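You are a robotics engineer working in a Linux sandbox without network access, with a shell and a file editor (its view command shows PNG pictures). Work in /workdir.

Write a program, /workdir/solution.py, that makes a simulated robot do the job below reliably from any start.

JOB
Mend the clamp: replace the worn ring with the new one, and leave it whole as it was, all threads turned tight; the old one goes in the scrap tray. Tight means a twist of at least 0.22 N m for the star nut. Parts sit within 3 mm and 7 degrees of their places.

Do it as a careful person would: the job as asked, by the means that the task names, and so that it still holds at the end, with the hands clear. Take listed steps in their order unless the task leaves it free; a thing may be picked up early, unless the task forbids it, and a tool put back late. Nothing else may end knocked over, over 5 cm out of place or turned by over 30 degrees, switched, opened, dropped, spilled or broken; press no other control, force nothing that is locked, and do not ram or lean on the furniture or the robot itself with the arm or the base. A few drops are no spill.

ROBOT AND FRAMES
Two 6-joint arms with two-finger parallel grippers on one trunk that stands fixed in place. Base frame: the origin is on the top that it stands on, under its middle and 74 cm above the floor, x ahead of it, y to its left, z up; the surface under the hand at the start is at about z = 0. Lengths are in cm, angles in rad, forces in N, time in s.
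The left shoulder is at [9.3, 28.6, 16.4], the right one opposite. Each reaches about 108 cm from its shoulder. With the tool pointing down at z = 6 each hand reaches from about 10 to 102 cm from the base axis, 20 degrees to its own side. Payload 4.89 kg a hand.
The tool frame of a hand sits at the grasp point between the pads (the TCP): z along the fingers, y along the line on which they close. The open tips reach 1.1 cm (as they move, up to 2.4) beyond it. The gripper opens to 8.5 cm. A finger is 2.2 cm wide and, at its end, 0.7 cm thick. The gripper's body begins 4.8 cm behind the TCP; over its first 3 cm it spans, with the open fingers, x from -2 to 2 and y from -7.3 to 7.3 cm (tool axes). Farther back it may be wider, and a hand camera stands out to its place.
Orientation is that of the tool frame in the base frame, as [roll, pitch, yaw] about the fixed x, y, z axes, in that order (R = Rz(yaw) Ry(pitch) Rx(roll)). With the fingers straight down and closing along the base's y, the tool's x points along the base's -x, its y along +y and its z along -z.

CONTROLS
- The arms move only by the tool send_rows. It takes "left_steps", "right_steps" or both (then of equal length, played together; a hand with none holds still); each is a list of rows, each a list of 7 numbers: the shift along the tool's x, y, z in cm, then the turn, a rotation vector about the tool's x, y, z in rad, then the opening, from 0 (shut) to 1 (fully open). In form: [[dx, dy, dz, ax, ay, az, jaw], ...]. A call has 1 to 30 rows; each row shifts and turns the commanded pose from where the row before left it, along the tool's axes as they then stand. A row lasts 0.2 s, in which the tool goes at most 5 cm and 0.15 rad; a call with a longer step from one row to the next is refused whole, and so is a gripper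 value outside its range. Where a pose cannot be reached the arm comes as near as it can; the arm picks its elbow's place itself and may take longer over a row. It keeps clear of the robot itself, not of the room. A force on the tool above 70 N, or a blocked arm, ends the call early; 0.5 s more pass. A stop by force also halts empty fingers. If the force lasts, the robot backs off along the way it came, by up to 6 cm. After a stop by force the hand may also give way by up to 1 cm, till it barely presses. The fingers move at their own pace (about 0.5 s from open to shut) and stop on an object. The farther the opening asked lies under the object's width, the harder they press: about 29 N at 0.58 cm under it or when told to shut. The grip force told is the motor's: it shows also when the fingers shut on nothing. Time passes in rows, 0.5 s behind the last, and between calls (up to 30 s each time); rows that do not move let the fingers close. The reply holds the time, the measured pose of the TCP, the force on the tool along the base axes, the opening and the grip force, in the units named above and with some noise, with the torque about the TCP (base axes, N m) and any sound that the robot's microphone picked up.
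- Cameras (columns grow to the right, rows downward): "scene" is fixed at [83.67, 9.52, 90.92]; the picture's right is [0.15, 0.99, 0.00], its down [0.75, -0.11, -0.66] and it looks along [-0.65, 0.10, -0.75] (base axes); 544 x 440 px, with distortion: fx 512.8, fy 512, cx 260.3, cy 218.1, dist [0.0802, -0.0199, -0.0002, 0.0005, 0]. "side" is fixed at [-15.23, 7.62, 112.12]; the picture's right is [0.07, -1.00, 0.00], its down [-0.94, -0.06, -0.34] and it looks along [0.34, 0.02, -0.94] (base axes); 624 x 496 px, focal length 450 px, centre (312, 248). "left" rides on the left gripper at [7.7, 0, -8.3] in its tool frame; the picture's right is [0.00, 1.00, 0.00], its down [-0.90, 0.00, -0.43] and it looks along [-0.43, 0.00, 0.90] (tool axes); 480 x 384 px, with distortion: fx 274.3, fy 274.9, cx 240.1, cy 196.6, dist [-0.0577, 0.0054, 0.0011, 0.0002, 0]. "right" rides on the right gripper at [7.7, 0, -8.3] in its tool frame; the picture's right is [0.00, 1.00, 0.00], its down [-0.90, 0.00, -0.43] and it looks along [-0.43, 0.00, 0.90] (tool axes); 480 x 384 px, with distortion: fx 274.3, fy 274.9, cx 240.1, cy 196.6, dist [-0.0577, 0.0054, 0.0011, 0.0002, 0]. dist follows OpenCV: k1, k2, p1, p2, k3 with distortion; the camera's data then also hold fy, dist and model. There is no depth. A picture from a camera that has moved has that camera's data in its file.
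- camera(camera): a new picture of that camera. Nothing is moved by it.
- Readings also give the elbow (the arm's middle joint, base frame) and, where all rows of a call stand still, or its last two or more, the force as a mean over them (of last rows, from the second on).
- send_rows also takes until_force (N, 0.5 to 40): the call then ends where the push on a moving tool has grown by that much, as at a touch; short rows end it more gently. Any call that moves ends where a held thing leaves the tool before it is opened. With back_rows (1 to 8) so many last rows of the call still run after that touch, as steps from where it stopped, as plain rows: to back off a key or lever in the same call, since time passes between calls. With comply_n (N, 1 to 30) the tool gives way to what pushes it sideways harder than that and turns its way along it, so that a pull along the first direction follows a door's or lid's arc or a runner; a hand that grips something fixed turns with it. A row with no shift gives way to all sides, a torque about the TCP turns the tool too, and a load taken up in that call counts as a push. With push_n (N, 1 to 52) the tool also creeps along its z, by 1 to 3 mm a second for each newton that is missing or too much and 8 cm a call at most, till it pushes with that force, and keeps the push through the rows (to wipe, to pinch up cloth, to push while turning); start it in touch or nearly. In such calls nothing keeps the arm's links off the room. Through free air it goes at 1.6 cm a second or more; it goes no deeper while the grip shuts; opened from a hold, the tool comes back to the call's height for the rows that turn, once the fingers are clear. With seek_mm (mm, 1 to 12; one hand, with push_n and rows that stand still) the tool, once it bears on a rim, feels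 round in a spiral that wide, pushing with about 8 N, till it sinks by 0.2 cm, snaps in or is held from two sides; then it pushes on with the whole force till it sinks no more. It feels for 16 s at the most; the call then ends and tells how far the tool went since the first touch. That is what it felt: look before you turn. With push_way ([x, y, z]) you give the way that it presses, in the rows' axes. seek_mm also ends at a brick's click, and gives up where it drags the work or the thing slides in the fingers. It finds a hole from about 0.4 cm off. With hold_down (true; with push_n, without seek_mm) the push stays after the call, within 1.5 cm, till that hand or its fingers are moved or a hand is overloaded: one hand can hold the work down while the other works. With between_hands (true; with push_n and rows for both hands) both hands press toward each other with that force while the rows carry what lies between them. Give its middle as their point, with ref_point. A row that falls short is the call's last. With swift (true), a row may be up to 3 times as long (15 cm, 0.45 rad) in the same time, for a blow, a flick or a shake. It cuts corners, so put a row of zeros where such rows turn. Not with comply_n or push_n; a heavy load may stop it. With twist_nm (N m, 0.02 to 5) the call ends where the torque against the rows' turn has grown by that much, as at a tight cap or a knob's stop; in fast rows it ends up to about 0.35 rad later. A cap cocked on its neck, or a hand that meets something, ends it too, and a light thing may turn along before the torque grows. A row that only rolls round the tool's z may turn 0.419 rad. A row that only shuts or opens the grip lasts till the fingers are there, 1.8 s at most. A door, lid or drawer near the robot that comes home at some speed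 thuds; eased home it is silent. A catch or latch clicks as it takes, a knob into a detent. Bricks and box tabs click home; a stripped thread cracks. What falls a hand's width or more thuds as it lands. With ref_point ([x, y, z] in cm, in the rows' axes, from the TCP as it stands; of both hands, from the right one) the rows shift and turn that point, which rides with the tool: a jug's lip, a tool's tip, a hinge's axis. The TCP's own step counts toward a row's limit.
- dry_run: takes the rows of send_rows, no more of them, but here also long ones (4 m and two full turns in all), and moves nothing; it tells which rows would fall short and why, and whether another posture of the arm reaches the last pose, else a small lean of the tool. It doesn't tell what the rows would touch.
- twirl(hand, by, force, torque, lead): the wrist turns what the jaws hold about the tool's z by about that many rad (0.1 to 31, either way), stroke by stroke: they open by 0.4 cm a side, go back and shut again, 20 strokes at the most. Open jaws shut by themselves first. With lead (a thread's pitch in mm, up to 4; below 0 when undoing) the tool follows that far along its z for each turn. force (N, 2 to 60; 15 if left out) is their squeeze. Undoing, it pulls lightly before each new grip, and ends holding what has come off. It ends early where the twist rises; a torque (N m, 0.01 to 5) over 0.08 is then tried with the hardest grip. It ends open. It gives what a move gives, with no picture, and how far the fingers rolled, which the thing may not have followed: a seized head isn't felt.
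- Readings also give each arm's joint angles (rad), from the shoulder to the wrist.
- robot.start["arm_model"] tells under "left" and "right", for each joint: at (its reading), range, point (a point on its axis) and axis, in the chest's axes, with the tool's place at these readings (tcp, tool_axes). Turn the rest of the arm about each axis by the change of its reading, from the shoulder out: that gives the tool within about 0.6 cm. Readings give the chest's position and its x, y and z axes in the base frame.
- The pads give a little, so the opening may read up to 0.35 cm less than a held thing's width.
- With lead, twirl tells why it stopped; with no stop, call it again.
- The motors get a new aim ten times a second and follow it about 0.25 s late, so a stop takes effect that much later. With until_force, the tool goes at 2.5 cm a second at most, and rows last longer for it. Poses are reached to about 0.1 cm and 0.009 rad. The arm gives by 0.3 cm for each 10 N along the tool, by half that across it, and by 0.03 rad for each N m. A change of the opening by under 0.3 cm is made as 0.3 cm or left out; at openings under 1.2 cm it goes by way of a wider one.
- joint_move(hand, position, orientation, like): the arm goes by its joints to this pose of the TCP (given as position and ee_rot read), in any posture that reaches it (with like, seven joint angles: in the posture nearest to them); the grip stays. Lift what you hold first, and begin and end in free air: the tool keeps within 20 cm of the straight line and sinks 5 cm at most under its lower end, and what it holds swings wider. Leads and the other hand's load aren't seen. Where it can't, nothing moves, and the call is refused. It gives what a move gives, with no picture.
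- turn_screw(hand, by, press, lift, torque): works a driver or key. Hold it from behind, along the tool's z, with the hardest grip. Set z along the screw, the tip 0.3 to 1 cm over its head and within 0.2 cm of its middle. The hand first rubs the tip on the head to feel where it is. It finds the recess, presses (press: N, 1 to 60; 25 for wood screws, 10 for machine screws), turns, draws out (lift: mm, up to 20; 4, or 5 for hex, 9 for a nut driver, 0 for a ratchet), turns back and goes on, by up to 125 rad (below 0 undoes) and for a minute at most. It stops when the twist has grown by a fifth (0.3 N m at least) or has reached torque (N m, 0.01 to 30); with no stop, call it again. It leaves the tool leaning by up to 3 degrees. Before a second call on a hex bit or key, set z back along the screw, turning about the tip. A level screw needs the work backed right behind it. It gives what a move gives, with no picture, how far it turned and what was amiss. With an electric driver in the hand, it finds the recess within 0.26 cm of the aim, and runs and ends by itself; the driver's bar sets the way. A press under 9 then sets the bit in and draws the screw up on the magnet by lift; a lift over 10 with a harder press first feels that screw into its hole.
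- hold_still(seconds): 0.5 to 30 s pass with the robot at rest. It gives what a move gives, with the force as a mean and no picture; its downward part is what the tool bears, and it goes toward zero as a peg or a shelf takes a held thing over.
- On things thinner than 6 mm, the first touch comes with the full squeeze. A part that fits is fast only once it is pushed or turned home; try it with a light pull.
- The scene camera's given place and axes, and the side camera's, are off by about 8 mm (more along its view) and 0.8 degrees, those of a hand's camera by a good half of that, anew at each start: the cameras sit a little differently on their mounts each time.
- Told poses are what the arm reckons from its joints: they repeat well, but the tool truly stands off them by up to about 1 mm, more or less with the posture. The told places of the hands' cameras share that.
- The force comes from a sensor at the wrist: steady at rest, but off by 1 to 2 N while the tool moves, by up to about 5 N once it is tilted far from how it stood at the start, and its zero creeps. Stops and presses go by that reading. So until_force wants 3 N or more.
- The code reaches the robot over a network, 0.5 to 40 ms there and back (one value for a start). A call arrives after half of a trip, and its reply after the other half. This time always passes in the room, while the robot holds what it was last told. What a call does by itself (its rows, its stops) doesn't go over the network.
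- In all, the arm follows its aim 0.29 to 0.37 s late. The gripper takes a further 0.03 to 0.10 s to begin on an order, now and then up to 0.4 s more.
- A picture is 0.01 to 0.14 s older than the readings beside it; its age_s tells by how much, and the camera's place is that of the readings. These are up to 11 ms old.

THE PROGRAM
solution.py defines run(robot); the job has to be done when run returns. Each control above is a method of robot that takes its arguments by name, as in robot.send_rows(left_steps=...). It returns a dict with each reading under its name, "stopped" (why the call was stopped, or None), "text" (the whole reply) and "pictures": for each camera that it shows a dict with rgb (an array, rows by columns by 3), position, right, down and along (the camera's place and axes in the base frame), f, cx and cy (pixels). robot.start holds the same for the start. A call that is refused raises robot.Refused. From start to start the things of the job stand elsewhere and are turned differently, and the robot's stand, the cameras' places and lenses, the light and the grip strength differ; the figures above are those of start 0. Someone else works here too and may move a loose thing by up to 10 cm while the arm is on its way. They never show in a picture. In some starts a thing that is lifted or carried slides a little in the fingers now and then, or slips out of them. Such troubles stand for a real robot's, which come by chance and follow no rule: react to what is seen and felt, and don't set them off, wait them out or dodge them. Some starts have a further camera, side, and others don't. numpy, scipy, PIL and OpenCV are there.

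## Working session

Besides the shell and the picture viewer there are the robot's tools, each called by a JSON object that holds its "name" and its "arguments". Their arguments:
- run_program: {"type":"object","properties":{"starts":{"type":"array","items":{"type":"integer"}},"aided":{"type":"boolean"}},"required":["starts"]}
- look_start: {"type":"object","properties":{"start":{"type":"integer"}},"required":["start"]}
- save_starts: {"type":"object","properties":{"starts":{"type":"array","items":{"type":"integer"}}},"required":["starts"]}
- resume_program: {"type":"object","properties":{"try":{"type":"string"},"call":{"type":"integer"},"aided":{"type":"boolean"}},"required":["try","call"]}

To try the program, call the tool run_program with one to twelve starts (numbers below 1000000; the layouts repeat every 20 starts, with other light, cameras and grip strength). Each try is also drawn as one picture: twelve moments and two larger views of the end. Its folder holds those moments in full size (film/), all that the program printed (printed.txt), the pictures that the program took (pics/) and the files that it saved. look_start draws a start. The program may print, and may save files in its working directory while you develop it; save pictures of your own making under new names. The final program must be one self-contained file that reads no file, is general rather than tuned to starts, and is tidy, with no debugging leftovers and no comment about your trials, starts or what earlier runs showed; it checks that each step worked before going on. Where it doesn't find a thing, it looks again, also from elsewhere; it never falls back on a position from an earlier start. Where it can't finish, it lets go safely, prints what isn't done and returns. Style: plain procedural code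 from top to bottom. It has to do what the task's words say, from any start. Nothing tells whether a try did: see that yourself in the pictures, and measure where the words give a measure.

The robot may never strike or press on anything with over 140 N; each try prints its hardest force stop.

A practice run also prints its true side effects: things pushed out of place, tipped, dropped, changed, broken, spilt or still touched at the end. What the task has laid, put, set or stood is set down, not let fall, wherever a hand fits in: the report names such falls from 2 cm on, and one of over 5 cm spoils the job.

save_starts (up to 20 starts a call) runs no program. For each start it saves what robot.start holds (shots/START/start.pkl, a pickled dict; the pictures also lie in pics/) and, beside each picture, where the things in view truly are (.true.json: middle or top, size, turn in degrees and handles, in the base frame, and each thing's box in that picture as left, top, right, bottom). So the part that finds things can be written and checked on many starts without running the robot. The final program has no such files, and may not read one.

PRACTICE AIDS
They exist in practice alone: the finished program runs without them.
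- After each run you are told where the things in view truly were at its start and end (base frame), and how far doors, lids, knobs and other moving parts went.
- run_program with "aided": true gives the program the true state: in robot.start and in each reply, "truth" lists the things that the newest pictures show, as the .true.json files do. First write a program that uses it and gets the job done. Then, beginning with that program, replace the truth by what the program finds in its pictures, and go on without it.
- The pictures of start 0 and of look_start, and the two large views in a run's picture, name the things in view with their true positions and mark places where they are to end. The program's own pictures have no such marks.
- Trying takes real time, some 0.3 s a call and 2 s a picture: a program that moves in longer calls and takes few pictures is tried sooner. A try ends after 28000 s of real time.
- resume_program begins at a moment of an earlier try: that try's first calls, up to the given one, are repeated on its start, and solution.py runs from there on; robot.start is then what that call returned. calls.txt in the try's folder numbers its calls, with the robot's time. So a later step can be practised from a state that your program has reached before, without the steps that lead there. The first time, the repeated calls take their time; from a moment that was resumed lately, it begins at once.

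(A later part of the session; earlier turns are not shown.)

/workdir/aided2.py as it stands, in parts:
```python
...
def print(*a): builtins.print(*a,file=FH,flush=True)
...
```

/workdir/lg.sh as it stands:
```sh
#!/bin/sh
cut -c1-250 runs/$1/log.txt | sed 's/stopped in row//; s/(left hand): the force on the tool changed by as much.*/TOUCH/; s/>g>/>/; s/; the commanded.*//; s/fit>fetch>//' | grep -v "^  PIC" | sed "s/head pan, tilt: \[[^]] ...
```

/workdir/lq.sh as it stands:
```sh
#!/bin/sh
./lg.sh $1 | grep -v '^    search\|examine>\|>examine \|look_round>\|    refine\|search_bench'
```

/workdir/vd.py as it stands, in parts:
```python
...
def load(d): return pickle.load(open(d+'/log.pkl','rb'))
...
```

View /workdir/runs/031_start140/film.png

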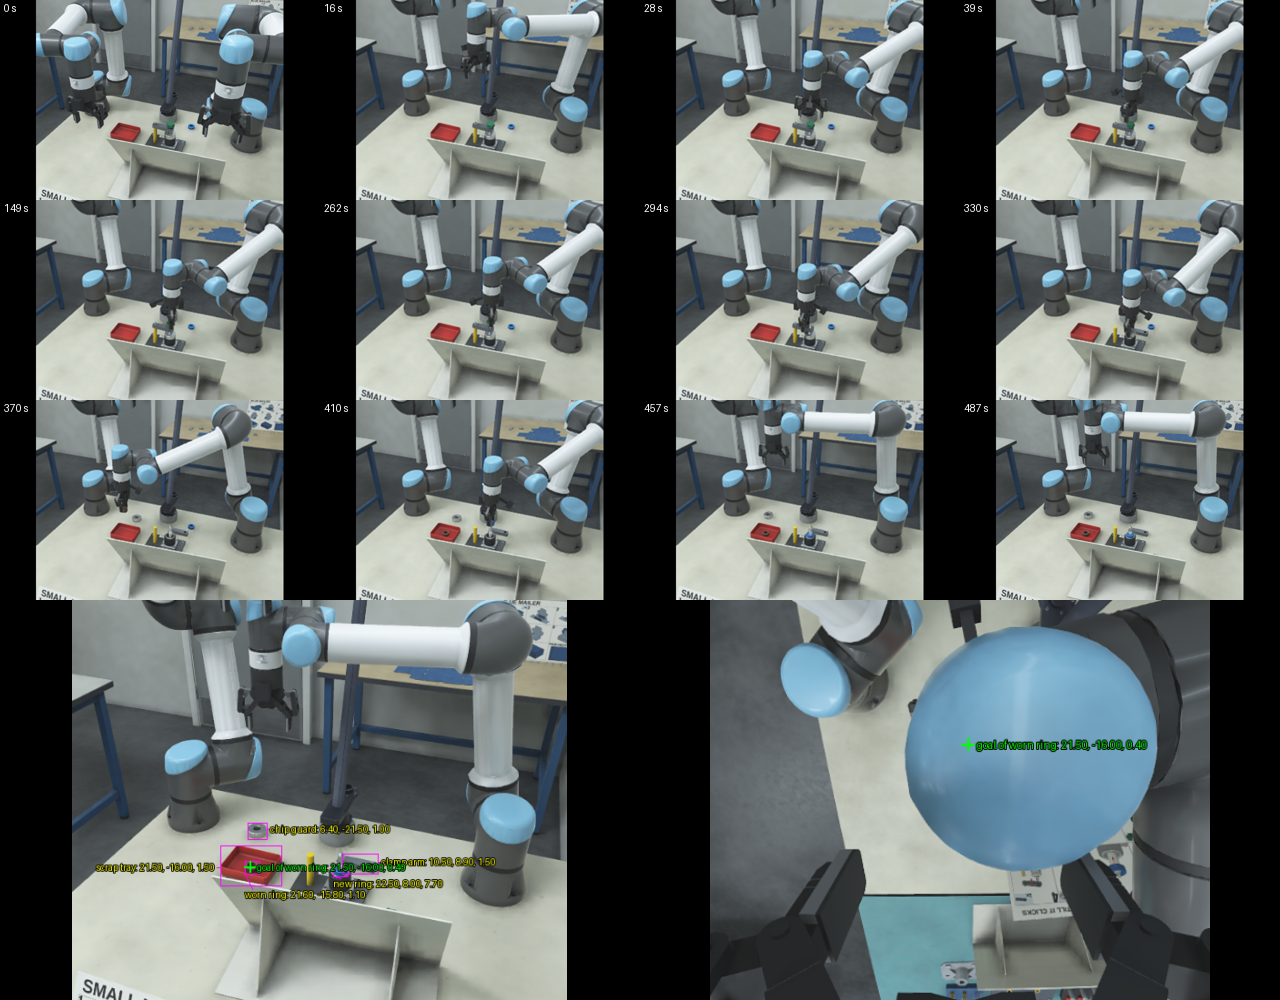

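```bash
cd /workdir && ./lg.sh 031_start155 | grep "DROP\|= hunt\|best_aim\|free_spot\|held_offset\|shut_on\|= examine" | cut -c1-230 | head -120
```

```text
  = free_spot star nut (array([31.52, 27.98,  2.4 ,  0.  ,  0.  , -1.56]), array([31.52, 27.98,  2.9 , -1.56,  0.  ,  0.  ])) true [ 22.5  13.   17.3 -73.    0. ] cpu 1.3
take_off>lift_off>shut_on>set_jaws 289.4 [22.55, 10.42, 12.95] F [0.3, -0.4, 0.0] w 2.58  | 
  = free_spot clamp arm (array([34.52, 11.48,  1.8 ,  0.  ,  0.  , -1.56]), array([34.56,  8.98,  2.55, -1.56,  0.  ,  0.  ])) true [ 22.54  12.96  17.2  -89.     1.  ] cpu 1.4
take_off>lift_off>shut_on>set_jaws 320.9 [22.49, 13.02, 9.41] F [-0.4, 0.3, 0.4] w 5.24  | heard: pop
  = free_spot chip guard (array([36.02, 38.48,  1.9 ,  0.  ,  0.  , -1.56]), array([36.02, 38.48,  2.4 , -1.56,  0.  ,  0.  ])) true [ 22.5   13.    17.45 -90.     1.  ] cpu 1.4
scrap>fetch>lift_off>shut_on>set_jaws 354.0 [22.48, 12.99, 9.72] F [-0.5, 0.2, 0.3] w 3.6  | 
  = best_aim scrap tray [ 21.75 -11.     3.15  -1.54   0.     0.  ] true [ 21.5 -11.    3.  -90.    0. ] cpu 0.0
  = best_aim new ring [ 7.32  7.33  2.6  -2.36 -0.5   0.  ] true [  6.8    6.9    1.38 162.     0.  ] cpu 0.2
pick_up>shut_on>set_jaws 397.4 [7.32, 7.5, 2.62] F [-0.4, 0.2, -0.6] w 3.6  | 
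  = free_spot new ring (array([10.52, 12.98,  1.35,  0.  ,  0.  ,  0.01]), array([ 9.71, 12.97,  2.6 ,  0.01, -0.5 ,  0.  ])) true [  6.9    6.9   16.78 162.     0.  ] cpu 5.6
  = examine new ring [10.47 12.94  1.42  0.    0.   -0.  ] true [ 10.4   13.     1.38 -63.     0.  ] cpu 1.8
  = hunt new ring [10.47 12.94  1.42  0.    0.   -0.  ] true [ 10.4   13.     1.38 -63.     0.  ] cpu 1.8
  = best_aim new ring [10.47 12.94  2.77 -1.57  0.    0.  ] true [ 10.4   13.     1.38 -63.     0.  ] cpu 0.2
pick_up>shut_on>set_jaws 458.9 [10.44, 12.92, 2.73] F [-0.2, -0.2, -0.1] w 3.6  | 
  = held_offset new ring [ 0.06 -0.03 -1.43] true [ 22.6   13.1   16.68 -62.     0.  ] cpu 0.4
  = best_aim chip guard [36.17 38.42  2.4  -1.56  0.    0.  ] true [ 36.2   38.4    1.95 -90.     0.  ] cpu 0.2
pick_up>shut_on>set_jaws 492.8 [36.2, 38.37, 2.34] F [0.3, 0.1, 0.2] w 5.24  | 
  = held_offset chip guard [ 0.06  0.01 -0.44] true [ 22.5   13.1   17.45 -90.     0.  ] cpu 0.5
  = best_aim clamp arm [34.7   9.02  2.55 -1.55  0.    0.  ] true [ 34.7   11.56   1.8  -90.     0.  ] cpu 0.0
pick_up>shut_on>set_jaws 539.9 [34.75, 9.0, 2.54] F [-0.1, 0.9, -0.3] w 2.58  | 
  = free_spot clamp arm (array([10.52, 12.98,  1.8 ,  0.  ,  0.  , -1.56]), array([ 9.13, 10.47,  2.69, -1.56,  0.  , -1.  ])) true [ 34.64  11.46  17.2  -89.     0.  ] cpu 5.5
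DROP clamp arm [12.3, 9.4, 1.3] -123.0 90
  = examine clamp arm None true [  14.24   12.39    1.6  -123.     90.  ] cpu 11.2
  = examine clamp arm [14.48 12.22  1.51 -1.57  0.07 -2.13] true [  14.24   12.39    1.6  -123.     90.  ] cpu 12.8
  = hunt clamp arm [14.48 12.22  1.51 -1.57  0.07 -2.13] true [  14.24   12.39    1.6  -123.     90.  ] cpu 100.6
  = best_aim clamp arm [12.36 10.6   3.63 -2.13  0.    0.  ] true [  14.24   12.39    1.6  -123.     90.  ] cpu 0.0
pick_up>shut_on>set_jaws 695.5 [12.37, 10.59, 3.67] F [-0.8, -0.2, 1.1] w 1.8  | 
  = free_spot clamp arm (array([10.52, 12.98,  3.56, -0.  ,  0.21, -1.56]), array([ 9.22, 10.72,  3.17, -1.56,  0.  , -0.9 ])) true [  14.19   12.42   15.8  -122.     90.  ] cpu 6.0
  = examine clamp arm [10.03 13.09  1.84  0.    0.   -1.5 ] true [ 10.01  13.26   1.8  -87.     0.  ] cpu 12.7
  = hunt clamp arm [10.03 13.09  1.84  0.    0.   -1.5 ] true [ 10.01  13.26   1.8  -87.     0.  ] cpu 12.7
  = best_aim clamp arm [10.2  10.6   2.59 -1.5   0.    0.  ] true [ 10.01  13.26   1.8  -87.     0.  ] cpu 0.0
pick_up>shut_on>set_jaws 773.5 [10.21, 10.74, 2.64] F [0.5, -0.4, 1.7] w 2.58  | 
  = free_spot clamp arm (array([36.02, 38.48,  1.8 ,  0.  ,  0.  , -0.76]), array([38.82, 37.8 ,  2.69, -0.76,  0.  ,  1.  ])) true [ 10.05  13.25  17.1  -86.     0.  ] cpu 6.3
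DROP clamp arm [37.3, 36.5, 1.3] -2.0 90
  = examine clamp arm [34.25 37.95  1.54 -1.58  0.08 -0.02] true [33.74 36.62  1.6  -2.   90.  ] cpu 12.6
  = hunt clamp arm [34.25 37.95  1.54 -1.58  0.08 -0.02] true [33.74 36.62  1.6  -2.   90.  ] cpu 12.6
  = best_aim clamp arm [36.72 36.95  3.65 -0.02  0.    0.  ] true [33.74 36.62  1.6  -2.   90.  ] cpu 0.0
pick_up>shut_on>set_jaws 851.9 [36.24, 37.1, 3.63] F [-0.9, -1.2, 1.0] w 1.8  | 
  = free_spot clamp arm (array([10.52, 12.98,  3.56, -0.  ,  0.21, -1.56]), array([ 9.22, 10.72,  3.17, -1.56,  0.  , -0.9 ])) true [33.74 36.56 15.9  -1.   90.  ] cpu 6.1
  = examine clamp arm [11.17 13.11  1.53  1.45  0.07 -1.47] true [ 11.59  13.35   1.6  -85.    90.  ] cpu 12.7
  = hunt clamp arm [11.17 13.11  1.53  1.45  0.07 -1.47] true [ 11.59  13.35   1.6  -85.    90.  ] cpu 12.7
  = best_aim clamp arm [12.35 10.73  3.54 -1.47  0.    0.  ] true [ 11.59  13.35   1.6  -85.    90.  ] cpu 0.0
  = examine clamp arm [16.75 15.17  1.21  1.67 -0.01 -1.55] true [ 11.59  13.35   1.6  -85.    90.  ] cpu 12.7
  = hunt clamp arm [16.75 15.17  1.21  1.67 -0.01 -1.55] true [ 11.59  13.35   1.6  -85.    90.  ] cpu 12.7
  = best_aim clamp arm [17.74 12.69  3.63 -1.55  0.    0.  ] true [ 11.59  13.35   1.6  -85.    90.  ] cpu 0.0
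  = examine clamp arm [13.15 13.52  1.56 -1.55  0.07 -1.48] true [ 11.59  13.35   1.6  -85.    90.  ] cpu 11.6
  = hunt clamp arm [13.15 13.52  1.56 -1.55  0.07 -1.48] true [ 11.59  13.35   1.6  -85.    90.  ] cpu 11.6
  = best_aim clamp arm [12.44 10.95  3.66 -1.48  0.    0.  ] true [ 11.59  13.35   1.6  -85.    90.  ] cpu 0.0
pick_up>shut_on>set_jaws 1000.7 [12.45, 10.84, 3.73] F [-0.6, 0.6, 0.1] w 1.8  | 
  = examine clamp arm None true [  7.96  13.26   1.3  -91.   172.  ] cpu 11.5
  = examine clamp arm [ 7.98 13.52  2.01  0.01 -0.14 -1.58] true [  7.96  13.26   1.3  -91.   172.  ] cpu 12.4
  = hunt clamp arm [ 7.98 13.52  2.01  0.01 -0.14 -1.58] true [  7.96  13.26   1.3  -91.   172.  ] cpu 103.4
  = best_aim clamp arm [ 7.97 10.91  3.12 -1.58  0.    0.  ] true [  7.96  13.26   1.3  -91.   172.  ] cpu 0.0
pick_up>shut_on>set_jaws 1143.9 [8.04, 10.88, 3.12] F [0.2, 1.5, 0.5] w 2.58  | 
  = free_spot clamp arm (array([34.52, 11.48,  1.8 ,  0.  ,  0.  , -1.56]), array([34.56,  8.81,  2.54, -1.56,  0.1 ,  0.  ])) true [  8.06  13.26  16.1  -91.   174.  ] cpu 6.2
  = free_spot clamp arm (array([34.52, 18.98,  1.8 ,  0.  ,  0.  , -1.56]), array([34.56, 16.31,  2.54, -1.56,  0.1 ,  0.  ])) true [ 34.5   11.46   6.5  -90.   179.  ] cpu 6.2
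  = examine clamp arm [34.34 19.12  1.94  0.06 -0.15 -1.54] true [ 34.34  18.96   1.3  -89.   172.  ] cpu 12.2
  = hunt clamp arm [34.34 19.12  1.94  0.06 -0.15 -1.54] true [ 34.34  18.96   1.3  -89.   172.  ] cpu 12.2
  = best_aim clamp arm [34.47 16.51  3.07 -1.54  0.    0.  ] true [ 34.34  18.96   1.3  -89.   172.  ] cpu 0.0
pick_up>shut_on>set_jaws 1235.7 [34.48, 16.52, 3.06] F [0.0, -0.6, 0.4] w 2.58  | 
  = free_spot clamp arm (array([34.52, 18.98,  1.8 ,  0.  ,  0.  , -1.56]), array([34.56, 16.31,  2.54, -1.56,  0.1 ,  0.  ])) true [ 34.44  18.96  16.2  -89.   172.  ] cpu 6.3
  = free_spot clamp arm (array([10.52, 14.48,  1.8 ,  0.  ,  0.  , -1.56]), array([10.56, 11.81,  2.54, -1.56,  0.1 ,  0.  ])) true [ 34.54  18.96   6.6  -89.   178.  ] cpu 6.3
  = examine clamp arm [10.44 14.46  2.    0.05 -0.14 -1.55] true [ 10.44  14.26   1.3  -89.   172.  ] cpu 12.5
  = hunt clamp arm [10.44 14.46  2.    0.05 -0.14 -1.55] true [ 10.44  14.26   1.3  -89.   172.  ] cpu 12.5
  = best_aim clamp arm [10.55 11.85  3.11 -1.55  0.    0.  ] true [ 10.44  14.26   1.3  -89.   172.  ] cpu 0.0
pick_up>shut_on>set_jaws 1327.3 [10.53, 11.85, 3.12] F [0.2, 1.0, 0.6] w 2.58  | 
  = free_spot clamp arm (array([10.52, 14.48,  1.8 ,  0.  ,  0.  , -1.56]), array([10.56, 11.81,  2.54, -1.56,  0.1 ,  0.  ])) true [ 10.64  14.16  16.2  -89.   173.  ] cpu 6.2
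  = free_spot clamp arm (array([36.02, 38.48,  1.8 ,  0.  ,  0.  , -0.76]), array([37.96, 36.65,  2.54, -0.76,  0.1 ,  0.  ])) true [ 10.54  14.46   6.7  -89.   177.  ] cpu 5.9
  = examine clamp arm [35.93 38.51  2.03 -0.01 -0.13 -0.75] true [ 36.14  38.37   1.3  -44.   172.  ] cpu 12.2
  = hunt clamp arm [35.93 38.51  2.03 -0.01 -0.13 -0.75] true [ 36.14  38.37   1.3  -44.   172.  ] cpu 12.3
  = best_aim clamp arm [37.83 36.73  3.12 -0.75  0.    0.  ] true [ 36.14  38.37   1.3  -44.   172.  ] cpu 0.0
pick_up>shut_on>set_jaws 1419.3 [37.87, 36.83, 3.08] F [0.3, 0.9, 0.0] w 2.58  | 
  = free_spot clamp arm (array([36.02, 38.48,  1.8 ,  0.  ,  0.  , -0.76]), array([37.96, 36.65,  2.54, -0.76,  0.1 ,  0.  ])) true [ 36.1   38.43  16.1  -43.   172.  ] cpu 6.0
  = free_spot clamp arm (array([34.52,  3.98,  1.8 ,  0.  ,  0.  , -1.56]), array([34.56,  1.31,  2.54, -1.56,  0.1 ,  0.  ])) true [ 36.1   38.33   6.6  -43.   178.  ] cpu 6.4
  = examine clamp arm [34.68  4.12  1.99  0.01 -0.14 -1.5 ] true [ 34.71   3.86   1.3  -87.   172.  ] cpu 11.8
  = hunt clamp arm [34.68  4.12  1.99  0.01 -0.14 -1.5 ] true [ 34.71   3.86   1.3  -87.   172.  ] cpu 11.8
  = best_aim clamp arm [34.87  1.52  3.1  -1.5   0.    0.  ] true [ 34.71   3.86   1.3  -87.   172.  ] cpu 0.0
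pick_up>shut_on>set_jaws 1512.7 [35.01, 1.46, 3.12] F [0.9, 0.7, 0.2] w 2.58  | 
  = free_spot clamp arm (array([34.52,  3.98,  1.8 ,  0.  ,  0.  , -1.56]), array([34.56,  1.31,  2.54, -1.56,  0.1 ,  0.  ])) true [ 34.81   3.96  16.1  -87.   172.  ] cpu 6.1
  = free_spot clamp arm (array([45.02, 41.48,  1.8 ,  0.  ,  0.  , -1.56]), array([45.06, 38.81,  2.54, -1.56,  0.1 ,  0.  ])) true [ 34.54   3.96   6.6  -89.   178.  ] cpu 6.1
  = examine clamp arm [45.26 41.8   1.96  0.03 -0.15 -1.49] true [ 45.25  41.55   1.3  -86.   172.  ] cpu 12.4
  = hunt clamp arm [45.26 41.8   1.96  0.03 -0.15 -1.49] true [ 45.25  41.55   1.3  -86.   172.  ] cpu 12.4
  = best_aim clamp arm [45.48 39.2   3.09 -1.49  0.    0.  ] true [ 45.25  41.55   1.3  -86.   172.  ] cpu 0.0
pick_up>shut_on>set_jaws 1606.3 [45.5, 39.14, 3.11] F [0.5, 0.7, 0.7] w 2.58  | 
  = free_spot clamp arm (array([45.02, 41.48,  1.8 ,  0.  ,  0.  , -1.56]), array([45.06, 38.81,  2.54, -1.56,  0.1 ,  0.  ])) true [ 45.25  41.55  16.1  -86.   172.  ] cpu 5.8
  = free_spot clamp arm (array([33.02, -3.52,  1.8 ,  0.  ,  0.  , -1.56]), array([33.06, -6.19,  2.54, -1.56,  0.1 ,  0.  ])) true [ 45.04  41.36   6.7  -89.   177.  ] cpu 6.2
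  = examine clamp arm [32.91 -3.37  1.97  0.01 -0.15 -1.55] true [ 33.    -3.64   1.3  -90.   172.  ] cpu 12.2
  = hunt clamp arm [32.91 -3.37  1.97  0.01 -0.15 -1.55] true [ 33.    -3.64   1.3  -90.   172.  ] cpu 12.2
  = examine clamp arm [32.94 -3.38  1.92  0.17 -0.15 -1.55] true [ 33.    -3.64   1.3  -90.   172.  ] cpu 12.2
  = hunt clamp arm [32.94 -3.38  1.92  0.17 -0.15 -1.55] true [ 33.    -3.64   1.3  -90.   172.  ] cpu 12.3
  = best_aim clamp arm [33.15 -5.99  3.08 -1.55  0.    0.  ] true [ 33.    -3.64   1.3  -90.   172.  ] cpu 0.0
pick_up>shut_on>set_jaws 1733.5 [33.16, -6.04, 3.12] F [0.8, 0.9, 1.1] w 2.58  | 
  = free_spot clamp arm (array([33.02, -3.52,  1.8 ,  0.  ,  0.  , -1.56]), array([33.06, -6.35,  2.55, -1.56,  0.2 ,  0.  ])) true [ 33.04  -3.54  16.1  -89.   172.  ] cpu 5.8
  = free_spot clamp arm (array([37.52, 41.48,  1.8 ,  0.  ,  0.  ,  0.84]), array([39.41, 43.6 ,  2.55,  0.84,  0.2 ,  0.  ])) true [ 33.    -3.54   6.6  -90.   176.  ] cpu 6.1
  = examine clamp arm [37.5  41.49  1.99 -0.02 -0.14  0.87] true [ 37.66  41.71   1.3   49.   172.  ] cpu 13.2
  = hunt clamp arm [37.5  41.49  1.99 -0.02 -0.14  0.87] true [ 37.66  41.71   1.3   49.   172.  ] cpu 13.2
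  = best_aim clamp arm [39.2  43.47  3.11  0.87  0.    0.  ] true [ 37.66  41.71   1.3   49.   172.  ] cpu 0.0
pick_up>shut_on>set_jaws 1830.4 [39.18, 43.52, 3.11] F [0.8, 0.7, 0.8] w 2.58  | 
  = free_spot clamp arm (array([  9.02, -12.52,   1.8 ,   0.  ,   0.  ,  -1.56]), array([  9.06, -15.19,   2.54,  -1.56,   0.1 ,   0.  ])) true [ 37.56  41.71  16.1   49.   173.  ] cpu 6.1
  = free_spot clamp arm (array([36.02, 42.98,  1.8 ,  0.  ,  0.  ,  0.84]), array([37.8 , 44.98,  2.54,  0.84,  0.1 ,  0.  ])) true [  9.14 -12.54   6.6  -89.   178.  ] cpu 6.2
  = examine clamp arm [36.06 42.81  1.96 -0.02 -0.14  0.86] true [ 36.12  43.05   1.3   48.   172.  ] cpu 12.3
  = hunt clamp arm [36.06 42.81  1.96 -0.02 -0.14  0.86] true [ 36.12  43.05   1.3   48.   172.  ] cpu 12.3
  = best_aim clamp arm [37.78 44.77  3.07  0.86  0.    0.  ] true [ 36.12  43.05   1.3   48.   172.  ] cpu 0.0
pick_up>shut_on>set_jaws 1933.1 [37.74, 44.81, 3.1] F [0.5, 0.5, 0.3] w 2.58  | 
  = free_spot clamp arm (array([36.02, 42.98,  1.8 ,  0.  ,  0.  ,  0.84]), array([37.8 , 44.98,  2.54,  0.84,  0.1 ,  0.  ])) true [ 36.16  43.01  16.1   49.   174.  ] cpu 6.1
  = free_spot clamp arm (array([52.52, 41.48,  1.8 ,  0.  ,  0.  , -1.56]), array([52.56, 38.81,  2.54, -1.56,  0.1 ,  0.  ])) true [ 36.02  42.95   6.6   48.   180.  ] cpu 6.0
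  = examine clamp arm [52.5  41.69  1.93  0.   -0.15 -1.5 ] true [ 52.61  41.46   1.3  -87.   172.  ] cpu 11.3
  = hunt clamp arm [52.5  41.69  1.93  0.   -0.15 -1.5 ] true [ 52.61  41.46   1.3  -87.   172.  ] cpu 11.3
  = best_aim clamp arm [52.68 39.08  3.06 -1.5   0.    0.  ] true [ 52.61  41.46   1.3  -87.   172.  ] cpu 0.0
pick_up>shut_on>set_jaws 2029.1 [52.75, 39.01, 3.07] F [0.1, 0.7, 0.4] w 2.58  | 
  = examine clamp arm None true [  41.94   50.7     1.8  -107.      0.  ] cpu 11.1
  = examine clamp arm None true [  41.94   50.7     1.8  -107.      0.  ] cpu 12.4
  = examine clamp arm None true [  41.94   50.7     1.8  -107.      0.  ] cpu 12.5
  = examine clamp arm None true [  41.94   50.7     1.8  -107.      0.  ] cpu 9.9
  = examine clamp arm [41.94 50.77  1.76  0.2  -0.   -1.85] true [  41.94   50.7     1.8  -107.      0.  ] cpu 12.1
  = hunt clamp arm [41.94 50.77  1.76  0.2  -0.   -1.85] true [  41.94   50.7     1.8  -107.      0.  ] cpu 139.5
  = best_aim clamp arm [41.43 48.31  2.54 -1.85  0.    0.  ] true [  41.94   50.7     1.8  -107.      0.  ] cpu 0.0
pick_up>shut_on>set_jaws 2257.6 [41.41, 48.3, 2.57] F [0.9, 0.7, 3.0] w 2.58  | 
  = free_spot clamp arm (array([52.52, 41.48,  1.8 ,  0.  ,  0.  , -1.56]), array([52.56, 38.98,  2.55, -1.56,  0.  ,  0.  ])) true [ 22.7   12.86  17.1  -90.     5.  ] cpu 1.7
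```

```bash
cd /workdir && python3 -c "
import pickle,numpy as np,cv2,glob
np.set_printoptions(precision=2,suppress=True)
s=pickle.load(open('shots/0/start.pkl','rb'))
print(s['arm_model']['right']); print(s['chest position'])
ims=[]
for i in range(20):
    s=pickle.load(open(f'shots/{i}/start.pkl','rb'))
    print(i, s['right_position'], s['right_elbow'], s['right_joint angles'], list(s['pictures']))
    if 'side' in s['pictures']: ims.append(cv2.resize(s['pictures']['side']['rgb'][...,::-1],(416,330)))
ims=ims[:6]
cv2.imwrite('v/sides.png',np.vstack([np.hstack(ims[:3]),np.hstack(ims[3:6])]))
"
```

```text
{'at': [0.33458, 0.17506, 0.0, 1.431, 1.60623, 1.57045, 0.33441], 'range': [[-2.96706, 2.96706], [-1.65806, 1.95477], [0.0, 0.0], [0.03491, 2.86234], [-1.15192, 4.76475], [-2.96706, 2.96706], [-3.05433, 3.05433]], 'point': [[6.0, -42.0, 0.0], [1.47, -28.97, 0.0], [1.47, -28.97, 0.0], [12.76, -38.91, 41.85], [49.77, -26.04, 40.47], [45.6, -14.05, 40.47], [55.04, -10.76, 30.48]], 'axis': [[0.0, 0.0, 1.0], [-0.3284, 0.9445, 0.0], [0.0, 0.0, 0.0], [-0.3284, 0.9445, 0.0], [0.3284, -0.9445, 0.0], [-0.9445, -0.3284, -0.0002], [0.0001, 0.0004, -1.0]], 'slides': [False, False, False, False, False, False, False], 'tcp': [55.04, -10.75, 16.27], 'tool_axes': [[-1.0, -0.0001, -0.0001], [-0.0001, 1.0, 0.0004], [0.0001, 0.0004, -1.0]]}
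[0.0, -0.01, 16.4]
0 [55.03, -10.75, 32.68] [12.79, -38.89, 58.3] [0.335, 0.175, 0.0, 1.431, 1.606, 1.571, 0.335] ['scene', 'right', 'left', 'side']
1 [44.84, -40.52, 35.05] [-5.81, -37.4, 57.0] [-0.312, -0.302, 0.0, 1.815, 1.513, 1.573, -0.312] ['scene', 'right', 'left', 'side']
2 [46.37, -10.2, 36.36] [6.09, -41.22, 58.9] [0.403, 0.01, 0.0, 1.518, 1.531, 1.571, 0.403] ['scene', 'right', 'left', 'side']
3 [47.37, -2.9, 41.15] [11.52, -38.01, 58.41] [0.52, 0.161, 0.0, 1.232, 1.391, 1.571, 0.518] ['scene', 'right', 'left', 'side']
4 [44.78, -15.85, 42.73] [2.4, -42.4, 58.81] [0.304, -0.084, 0.0, 1.445, 1.363, 1.571, 0.304] ['scene', 'right', 'left', 'side']
5 [47.91, -29.04, 33.95] [-1.52, -41.21, 58.2] [-0.012, -0.176, 0.0, 1.749, 1.574, 1.567, -0.012] ['scene', 'right', 'left', 'side']
6 [56.03, -4.0, 36.93] [16.9, -36.2, 57.11] [0.435, 0.295, 0.0, 1.171, 1.468, 1.571, 0.435] ['scene', 'right', 'left', 'side']
7 [47.72, -36.04, 37.77] [-2.79, -39.71, 57.89] [-0.182, -0.215, 0.0, 1.681, 1.466, 1.571, -0.182] ['scene', 'right', 'left', 'side']
8 [58.44, -20.12, 33.82] [11.79, -40.41, 58.5] [0.157, 0.141, 0.0, 1.44, 1.583, 1.571, 0.159] ['scene', 'right', 'left', 'side']
9 [51.57, -22.11, 38.0] [4.7, -41.52, 58.91] [0.14, -0.028, 0.0, 1.513, 1.487, 1.571, 0.14] ['scene', 'right', 'left', 'side']
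10 [38.69, 2.35, 38.36] [8.99, -38.61, 58.68] [0.691, 0.105, 0.0, 1.367, 1.471, 1.573, 0.691] ['scene', 'right', 'left', 'side']
11 [53.19, -17.79, 34.01] [7.91, -40.9, 58.92] [0.218, 0.049, 0.0, 1.538, 1.588, 1.571, 0.218] ['scene', 'right', 'left', 'side']
12 [46.29, -10.74, 36.79] [5.7, -41.3, 58.9] [0.394, 0.0, 0.0, 1.517, 1.518, 1.571, 0.393] ['scene', 'right', 'left', 'side']
13 [56.1, -1.2, 36.09] [18.29, -34.91, 56.49] [0.475, 0.34, 0.0, 1.133, 1.473, 1.571, 0.475] ['scene', 'right', 'left', 'side']
14 [46.57, -9.33, 37.55] [6.8, -40.9, 58.9] [0.417, 0.028, 0.0, 1.47, 1.497, 1.571, 0.419] ['scene', 'right', 'left', 'side']
15 [46.92, -6.94, 42.31] [9.09, -39.71, 58.7] [0.457, 0.089, 0.0, 1.281, 1.37, 1.571, 0.459] ['scene', 'right', 'left', 'side']
16 [53.39, -17.23, 38.78] [8.61, -40.7, 58.81] [0.229, 0.066, 0.0, 1.398, 1.464, 1.571, 0.229] ['scene', 'right', 'left', 'side']
17 [58.03, -52.05, 36.88] [8.21, -42.3, 58.89] [-0.447, 0.049, 0.0, 1.464, 1.515, 1.571, -0.445] ['scene', 'right', 'left', 'side']
18 [46.11, -11.22, 37.14] [5.42, -41.51, 58.91] [0.386, -0.009, 0.0, 1.517, 1.508, 1.571, 0.386] ['scene', 'right', 'left', 'side']
19 [54.51, -13.12, 36.1] [11.18, -39.7, 58.51] [0.297, 0.134, 0.0, 1.391, 1.525, 1.571, 0.297] ['scene', 'right', 'left', 'side']
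```

View /workdir/v/sides.png

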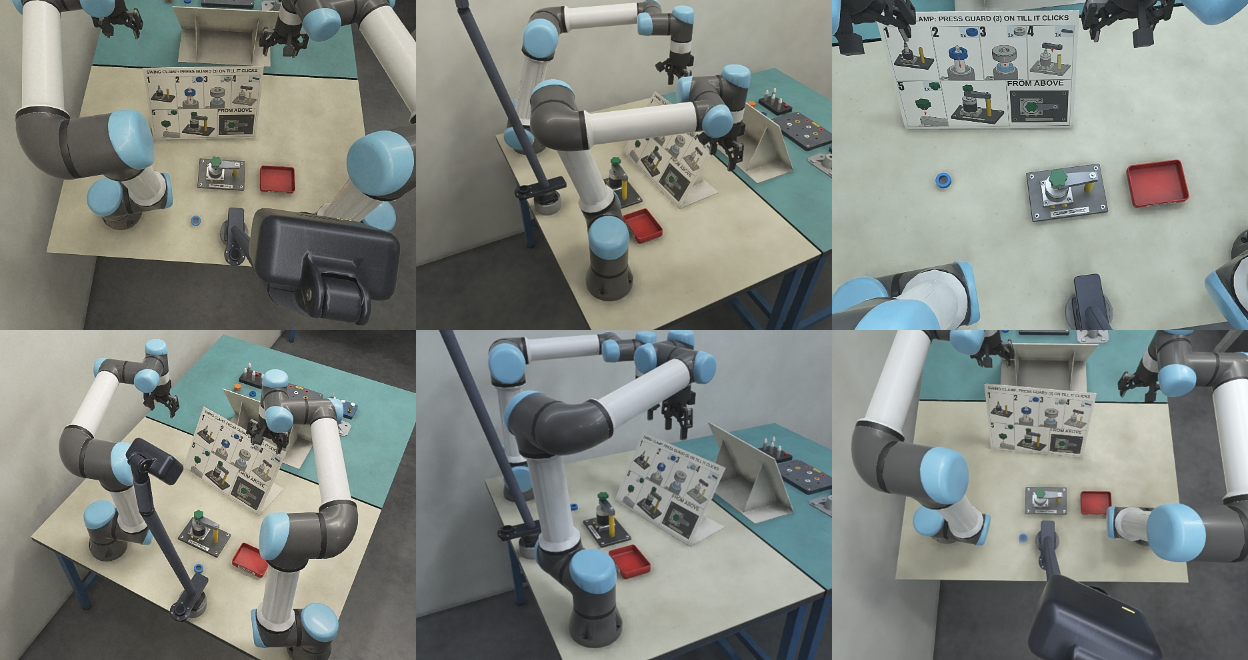

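```bash
cd /workdir && ./lq.sh 031_start155 | sed -n '/1000.7/,/1143.9/p' | cut -c1-230 | head -30; echo ....; ./lq.sh 031_start155 | sed -n '/2029.1/,$p' | cut -c1-230 | head -70
```

```text
pick_up>shut_on>set_jaws 1000.7 [12.45, 10.84, 3.73] F [-0.6, 0.6, 0.1] w 1.8  | 
pick_up>rise>rise 1002.4 [12.48, 10.76, 13.38] F [-0.2, -0.1, -0.4] w 0.0 IN [-0.56 -4.64 12.39] tilt 172 |  6 (left hand): the held thing left the tool
pick_up>rise>rise 1003.4 [12.48, 10.76, 13.37] F [-0.4, -0.2, -0.2] w 0.0 IN [-0.59 -4.64 12.38] tilt 172 | 
free_the_hand 1004.9 [12.48, 10.76, 13.37] F [0.1, -0.3, -0.7] w 0.0  | 
free_the_hand>set_jaws 1006.5 [12.48, 10.76, 13.36] F [-0.4, 0.1, -0.3] w 4.01  | 
free_the_hand>rise>rise 1008.2 [12.47, 10.79, 18.08] F [-0.1, 0.1, -0.6] w 4.01  | 
fetch>locate>seen_on_clamp>travel 1009.7 [22.56, 13.01, 18.08] F [-1.1, -0.2, 0.3] w 4.01  | 
  = seen_on_clamp clamp arm None true [  7.96  13.26   1.3  -91.   172.  ] cpu 2.3
  = examine clamp arm None true [  7.96  13.26   1.3  -91.   172.  ] cpu 11.5
  = examine clamp arm [ 7.98 13.52  2.01  0.01 -0.14 -1.58] true [  7.96  13.26   1.3  -91.   172.  ] cpu 12.4
  = hunt clamp arm [ 7.98 13.52  2.01  0.01 -0.14 -1.58] true [  7.96  13.26   1.3  -91.   172.  ] cpu 103.4
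  = best_aim clamp arm [ 7.97 10.91  3.12 -1.58  0.    0.  ] true [  7.96  13.26   1.3  -91.   172.  ] cpu 0.0
pick_up>approach>travel 1120.9 [7.57, 9.51, 35.97] F [0.3, 0.7, -0.2] w 8.47  | 
pick_up>approach>travel 1125.0 [7.92, 10.95, 35.95] F [-0.1, -0.2, 0.4] w 8.47  | 
pick_up>approach>travel 1126.9 [7.97, 10.96, 18.0] F [0.1, -0.1, 0.2] w 8.47  | 
pick_up>approach>set_jaws 1127.8 [7.96, 10.97, 17.98] F [0.3, 0.1, 0.8] w 5.0  | 
pick_up>approach 1128.7 [7.96, 10.97, 17.98] F [0.4, 0.2, 0.6] w 5.0  | 
  = seen_lying clamp arm [ 7.98 13.48  2.01  0.01 -0.14 -1.58] true [  7.96  13.26   1.3  -91.   172.  ] cpu 3.2
pick_up>approach 1136.6 [8.03, 10.84, 8.11] F [0.2, 0.1, 0.5] w 5.0  | 
  = seen_lying clamp arm [ 8.02 13.5   2.01  0.01 -0.14 -1.58] true [  7.96  13.26   1.3  -91.   172.  ] cpu 1.2
pick_up>approach 1140.5 [7.98, 10.83, 3.12] F [-0.3, -0.2, -0.4] w 5.0  | 
  = seen_lying clamp arm [ 8.01 13.51  2.01  0.01 -0.14 -1.58] true [  7.96  13.26   1.3  -91.   172.  ] cpu 0.9
pick_up>approach 1142.4 [7.98, 10.83, 3.12] F [-0.5, -0.4, 0.1] w 5.0  | 
pick_up>shut_on>set_jaws 1143.9 [8.04, 10.88, 3.12] F [0.2, 1.5, 0.5] w 2.58  | 
....
pick_up>shut_on>set_jaws 2029.1 [52.75, 39.01, 3.07] F [0.1, 0.7, 0.4] w 2.58  | 
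pick_up>rise>rise 2031.3 [52.74, 39.01, 18.02] F [0.2, 0.2, 0.0] w 0.0 IN [  9.2  -11.78  16.17] tilt 15 | heard: thud /  8 (left hand): the held thing left the tool
pick_up>rise>rise 2032.4 [52.74, 39.01, 18.02] F [-0.2, 0.4, -0.1] w 0.0 IN [  9.06 -11.22  16.55] tilt 0 | 
free_the_hand 2033.9 [52.74, 39.0, 18.02] F [0.1, 0.5, -0.3] w 0.0  | 
free_the_hand>set_jaws 2035.5 [52.74, 39.0, 18.02] F [-0.2, 0.2, 0.0] w 4.01  | 
free_the_hand>rise>rise 2036.3 [52.74, 39.0, 18.02] F [-0.2, 0.3, -0.1] w 4.01  | 
fetch>locate>seen_on_clamp>travel 2039.8 [22.55, 13.0, 17.98] F [0.0, 0.9, 0.2] w 4.01  | 
  = seen_on_clamp clamp arm None true [  41.94   50.7     1.8  -107.      0.  ] cpu 2.5
  = examine clamp arm None true [  41.94   50.7     1.8  -107.      0.  ] cpu 11.1
  = examine clamp arm None true [  41.94   50.7     1.8  -107.      0.  ] cpu 12.4
  = examine clamp arm None true [  41.94   50.7     1.8  -107.      0.  ] cpu 12.5
  = examine clamp arm None true [  41.94   50.7     1.8  -107.      0.  ] cpu 9.9
  = examine clamp arm [41.94 50.77  1.76  0.2  -0.   -1.85] true [  41.94   50.7     1.8  -107.      0.  ] cpu 12.1
  = hunt clamp arm [41.94 50.77  1.76  0.2  -0.   -1.85] true [  41.94   50.7     1.8  -107.      0.  ] cpu 139.5
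  = best_aim clamp arm [41.43 48.31  2.54 -1.85  0.    0.  ] true [  41.94   50.7     1.8  -107.      0.  ] cpu 0.0
pick_up>approach>travel 2238.2 [41.4, 48.21, 18.15] F [0.3, 0.4, 0.5] w 8.53  | 
pick_up>approach>travel 2239.5 [41.45, 48.31, 18.02] F [-0.1, 0.4, 0.7] w 8.53  | 
pick_up>approach>set_jaws 2241.1 [41.46, 48.29, 18.02] F [-0.4, 0.0, -0.1] w 5.0  | 
pick_up>approach 2241.9 [41.46, 48.29, 18.02] F [-0.1, 0.4, 0.5] w 5.0  | 
  = seen_lying clamp arm [41.93 50.77  1.76  0.2  -0.   -1.85] true [  41.94   50.7     1.8  -107.      0.  ] cpu 3.3
pick_up>approach 2250.1 [41.41, 48.28, 7.58] F [0.0, 0.3, 0.7] w 5.0  | 
  = seen_lying clamp arm [41.97 50.75  1.76  0.2  -0.   -1.86] true [  41.94   50.7     1.8  -107.      0.  ] cpu 1.2
pick_up>approach 2254.1 [41.42, 48.29, 2.57] F [0.4, 0.5, 1.0] w 5.0  | 
  = seen_lying clamp arm [41.93 50.74  1.76  0.2  -0.   -1.85] true [  41.94   50.7     1.8  -107.      0.  ] cpu 1.0
pick_up>approach 2256.1 [41.41, 48.29, 2.56] F [0.6, 0.8, 0.7] w 5.0  | 
pick_up>shut_on>set_jaws 2257.6 [41.41, 48.3, 2.57] F [0.9, 0.7, 3.0] w 2.58  | 
pick_up>rise>rise 2259.9 [41.38, 48.3, 17.99] F [-0.1, 0.5, -3.3] w 2.58 IN [-1.13  0.04  1.29] tilt 6 | 
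fit>slide_on>travel 2263.6 [22.57, 10.52, 18.07] F [-0.7, 0.2, -3.6] w 2.58 IN [-1.12  0.02  1.37] tilt 6 | 
_run_module_as_main>_run_code><module>>run>run>withdraw>free_the_hand 2266.4 [22.6, 10.54, 18.07] F [0.0, 0.2, -3.2] w 2.58 IN [-1.14 -0.01  1.37] tilt 6 | 
run>withdraw>free_the_hand>rise>rise 2267.3 [22.66, 10.5, 18.06] F [0.3, 0.3, -3.1] w 2.58 IN [-1.19  0.02  1.27] tilt 5 | 
  = free_spot clamp arm (array([52.52, 41.48,  1.8 ,  0.  ,  0.  , -1.56]), array([52.56, 38.98,  2.55, -1.56,  0.  ,  0.  ])) true [ 22.7   12.86  17.1  -90.     5.  ] cpu 1.7
run>withdraw>free_the_hand>park>travel 2272.6 [52.39, 39.12, 18.08] F [0.1, 0.6, -3.0] w 2.58 IN [-1.12 -0.02  1.28] tilt 6 | 
run>withdraw>free_the_hand>park>set_down 2277.9 [52.51, 39.06, 6.58] F [1.1, 0.5, -2.6] w 2.58 IN [-1.17 -0.03  1.27] tilt 6 | 
withdraw>free_the_hand>park>set_down>feel_down 2281.7 [52.54, 39.02, 2.68] F [0.2, 0.0, -2.1] w 2.58 IN [-1.11  0.04  1.19] tilt 0 |  16 TOUCH
withdraw>free_the_hand>park>set_down>feel_down 2282.7 [52.54, 39.03, 2.68] F [0.1, 0.3, -2.5] w 2.58 IN [-1.12  0.04  1.19] tilt 0 | 
withdraw>free_the_hand>park>set_down>release>set_jaws 2284.3 [52.54, 39.02, 2.67] F [0.5, 0.5, 0.3] w 5.03  | 
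run>withdraw>free_the_hand>park>set_down 2285.4 [52.51, 39.03, 8.5] F [0.3, 0.3, -0.4] w 5.03  | 
  = seen_lying clamp arm [52.5  41.51  1.8  -0.    0.   -1.54] true [ 52.54  41.46   1.8  -89.     0.  ] cpu 1.0
withdraw>free_the_hand>park>rise>rise 2287.8 [52.59, 38.96, 18.07] F [-0.1, 0.8, 0.2] w 5.03  | 
_run_module_as_main>_run_code><module>>run>run>withdraw 2290.3 [52.62, 38.97, 36.0] F [0.3, 0.4, -0.4] w 5.03  | 
```

```bash
cd /workdir && cat t21.py && python3 -c "
import pickle,numpy as np,cv2
P=pickle.load(open('runs/031_start155/log.pkl','rb'))
idx=[]
for i,p in enumerate(P):
    t=[t for t in p['truth'] if t['name']=='clamp arm']
    if 'examine' in p['name'] and t: idx.append(i); print(i,t[0]['centre'],t[0]['yaw'],t[0]['tilt'],end=' | ')
"
```

```text
from t20 import *
def job(a):
    d,name,tilt=a; L=setup(d); out=[]
    for i,t in cases(d,name,tilt)[:14]:
        views=[V(e) for e in L[i:i+3]]; t0=time.time(); y=how_it_lies(P[name],views,np.array(t['centre'])+[.5,-.5,0])
        out.append(f"{d[-12:]} {name} {i} tilt {t['tilt']} yaw {t['yaw']} -> " + ('None' if y is None else f"err {np.linalg.norm(placed(y,P[name].middle)-t['centre']):.2f} lean {math.degrees(lean(y)):.0f} yaw {math.degrees(y[5]):.0f}") + f" {time.time()-t0:.0f}s")
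    return out
if __name__=='__main__':
    for o in Pool(2).imap(job,[('runs/029_start101','clamp arm',0),('runs/027_start107','clamp arm',0),('runs/029_start101','chip guard',0),('runs/029_start100','clamp arm',0),('runs/029_start104','clamp arm',0),('runs/029_start107','clamp arm',0)]): print('\n'.join(o))
17 [34.7, 8.0, 1.5] -90.0 0 | 18 [34.7, 8.0, 1.5] -90.0 0 | 19 [34.7, 8.0, 1.5] -90.0 0 | 35 [12.3, 9.4, 1.3] -123.0 90 | 36 [12.3, 9.4, 1.3] -123.0 90 | 37 [12.3, 9.4, 1.3] -123.0 90 | 41 [12.3, 9.4, 1.3] -123.0 90 | 42 [12.3, 9.4, 1.3] -123.0 90 | 43 [12.3, 9.4, 1.3] -123.0 90 | 47 [10.2, 9.7, 1.5] -87.0 0 | 48 [10.2, 9.7, 1.5] -87.0 0 | 49 [10.2, 9.7, 1.5] -87.0 0 | 55 [37.3, 36.5, 1.3] -2.0 90 | 56 [37.3, 36.5, 1.3] -2.0 90 | 57 [37.3, 36.5, 1.3] -2.0 90 | 61 [11.9, 9.8, 1.3] -85.0 90 | 62 [11.9, 9.8, 1.3] -85.0 90 | 63 [11.9, 9.8, 1.3] -85.0 90 | 66 [11.9, 9.8, 1.3] -85.0 90 | 67 [11.9, 9.8, 1.3] -85.0 90 | 68 [11.9, 9.8, 1.3] -85.0 90 | 70 [11.9, 9.8, 1.3] -85.0 90 | 71 [11.9, 9.8, 1.3] -85.0 90 | 72 [11.9, 9.8, 1.3] -85.0 90 | 77 [7.9, 9.7, 1.0] -91.0 172 | 78 [7.9, 9.7, 1.0] -91.0 172 | 79 [7.9, 9.7, 1.0] -91.0 172 | 83 [7.9, 9.7, 1.0] -91.0 172 | 84 [7.9, 9.7, 1.0] -91.0 172 | 85 [7.9, 9.7, 1.0] -91.0 172 | 89 [34.4, 15.4, 1.0] -89.0 172 | 90 [34.4, 15.4, 1.0] -89.0 172 | 91 [34.4, 15.4, 1.0] -89.0 172 | 95 [10.5, 10.7, 1.0] -89.0 172 | 96 [10.5, 10.7, 1.0] -89.0 172 | 97 [10.5, 10.7, 1.0] -89.0 172 | 101 [38.7, 35.9, 1.0] -44.0 172 | 102 [38.7, 35.9, 1.0] -44.0 172 | 103 [38.7, 35.9, 1.0] -44.0 172 | 107 [34.9, 0.3, 1.0] -87.0 172 | 108 [34.9, 0.3, 1.0] -87.0 172 | 109 [34.9, 0.3, 1.0] -87.0 172 | 113 [45.5, 38.0, 1.0] -86.0 172 | 114 [45.5, 38.0, 1.0] -86.0 172 | 115 [45.5, 38.0, 1.0] -86.0 172 | 119 [33.0, -7.2, 1.0] -90.0 172 | 120 [33.0, -7.2, 1.0] -90.0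 172 | 121 [33.0, -7.2, 1.0] -90.0 172 | 123 [33.0, -7.2, 1.0] -90.0 172 | 124 [33.0, -7.2, 1.0] -90.0 172 | 125 [33.0, -7.2, 1.0] -90.0 172 | 129 [40.0, 44.4, 1.0] 49.0 172 | 130 [40.0, 44.4, 1.0] 49.0 172 | 131 [40.0, 44.4, 1.0] 49.0 172 | 135 [38.5, 45.7, 1.0] 48.0 172 | 136 [38.5, 45.7, 1.0] 48.0 172 | 137 [38.5, 45.7, 1.0] 48.0 172 | 141 [52.8, 37.9, 1.0] -87.0 172 | 142 [52.8, 37.9, 1.0] -87.0 172 | 143 [52.8, 37.9, 1.0] -87.0 172 | 148 [40.9, 47.3, 1.5] -107.0 0 | 149 [40.9, 47.3, 1.5] -107.0 0 | 150 [40.9, 47.3, 1.5] -107.0 0 | 154 [40.9, 47.3, 1.5] -107.0 0 | 155 [40.9, 47.3, 1.5] -107.0 0 | 156 [40.9, 47.3, 1.5] -107.0 0 | 157 [40.9, 47.3, 1.5] -107.0 0 | 158 [40.9, 47.3, 1.5] -107.0 0 | 159 [40.9, 47.3, 1.5] -107.0 0 | 160 [40.9, 47.3, 1.5] -107.0 0 | 161 [40.9, 47.3, 1.5] -107.0 0 | 162 [40.9, 47.3, 1.5] -107.0 0 | 163 [40.9, 47.3, 1.5] -107.0 0 | 164 [40.9, 47.3, 1.5] -107.0 0 | 165 [40.9, 47.3, 1.5] -107.0 0 | 
```

```bash
cd /workdir && cat t20.py && python3 -c "
import pickle,numpy as np,cv2
P=pickle.load(open('runs/031_start155/log.pkl','rb'))
ims=[]
for i in (47,48,49,61,62,63,77,78,79,101,102,103):
    p=P[i]; t=[t for t in p['truth'] if t['name']=='clamp arm'][0]
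    pic=p['pic']; v=np.array(t['centre'])-pic['position']; 
    d=v@pic['along']; u=pic['cx']+pic['f']*(v@pic['right'])/d; w=pic['cy']+pic['f']*(v@pic['down'])/d
    im=cv2.getRectSubPix(pic['rgb'][...,::-1].copy(),(150,150),(u,w)); ims.append(cv2.resize(im,(330,330),interpolation=cv2.INTER_CUBIC))
cv2.imwrite('v/ud.png',np.hstack([np.vstack(ims[k:k+3]) for k in (0,3,6,9)]))
"
```

```text
from t18 import *
from t7 import draw
import t7
t7.S.__dict__.update(S.__dict__)
def cases(d,name,tilt):
    L=pickle.load(open(d+'/log.pkl','rb')); out=[]; i=0
    txt=open(d+'/log.txt').read().split('\n'); last=[]
    for l in txt:
        if l.startswith('  PIC'): last.append(int(l.split()[1]))
        if l.startswith('  = examine '+name):
            t=[t for j in last[-3:] for t in L[j]['truth'] if t['name']==name]
            if t and t[-1]['tilt']>=tilt and np.linalg.norm(np.array(t[-1]['centre'][:2])-L[last[-1]]['read']['left_position'][:2])<8: out.append((last[-3],t[-1]))
    return out
if __name__=='__main__':
    tiles=[]
    for d in ('runs/029_start101','runs/027_start107'):
        L=setup(d); t7.S.__dict__.update(S.__dict__)
        for i,t in cases(d,'clamp arm',60)[:9]:
            views=[V(e) for e in L[i:i+3]]; R=[]
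            for poses in ARM.rests[3:5]:
                s,x=search(ARM,views,shifted(poses,np.array(t['centre'])),2.5); q,y=refine(ARM,views,x,[.5,.5,.3,.15,.15,.15])
                n=sum(len(rims_in_view(ARM,y,v)) for v in views)
                R.append(f"s {s:.2f} q {q:.2f} n {n} ev {(q-0.35)*n:.0f} err {np.linalg.norm(placed(y,ARM.middle)-t['centre']):.2f} {y[3:]}")
                if len(tiles)<12: tiles+= [draw(ARM,y,v,2,70) for v in views]
            print(d[-3:],i,' | '.join(R))
    cv2.imwrite('g.png',np.vstack([np.hstack(tiles[i:i+6]) for i in (0,6)]))
```

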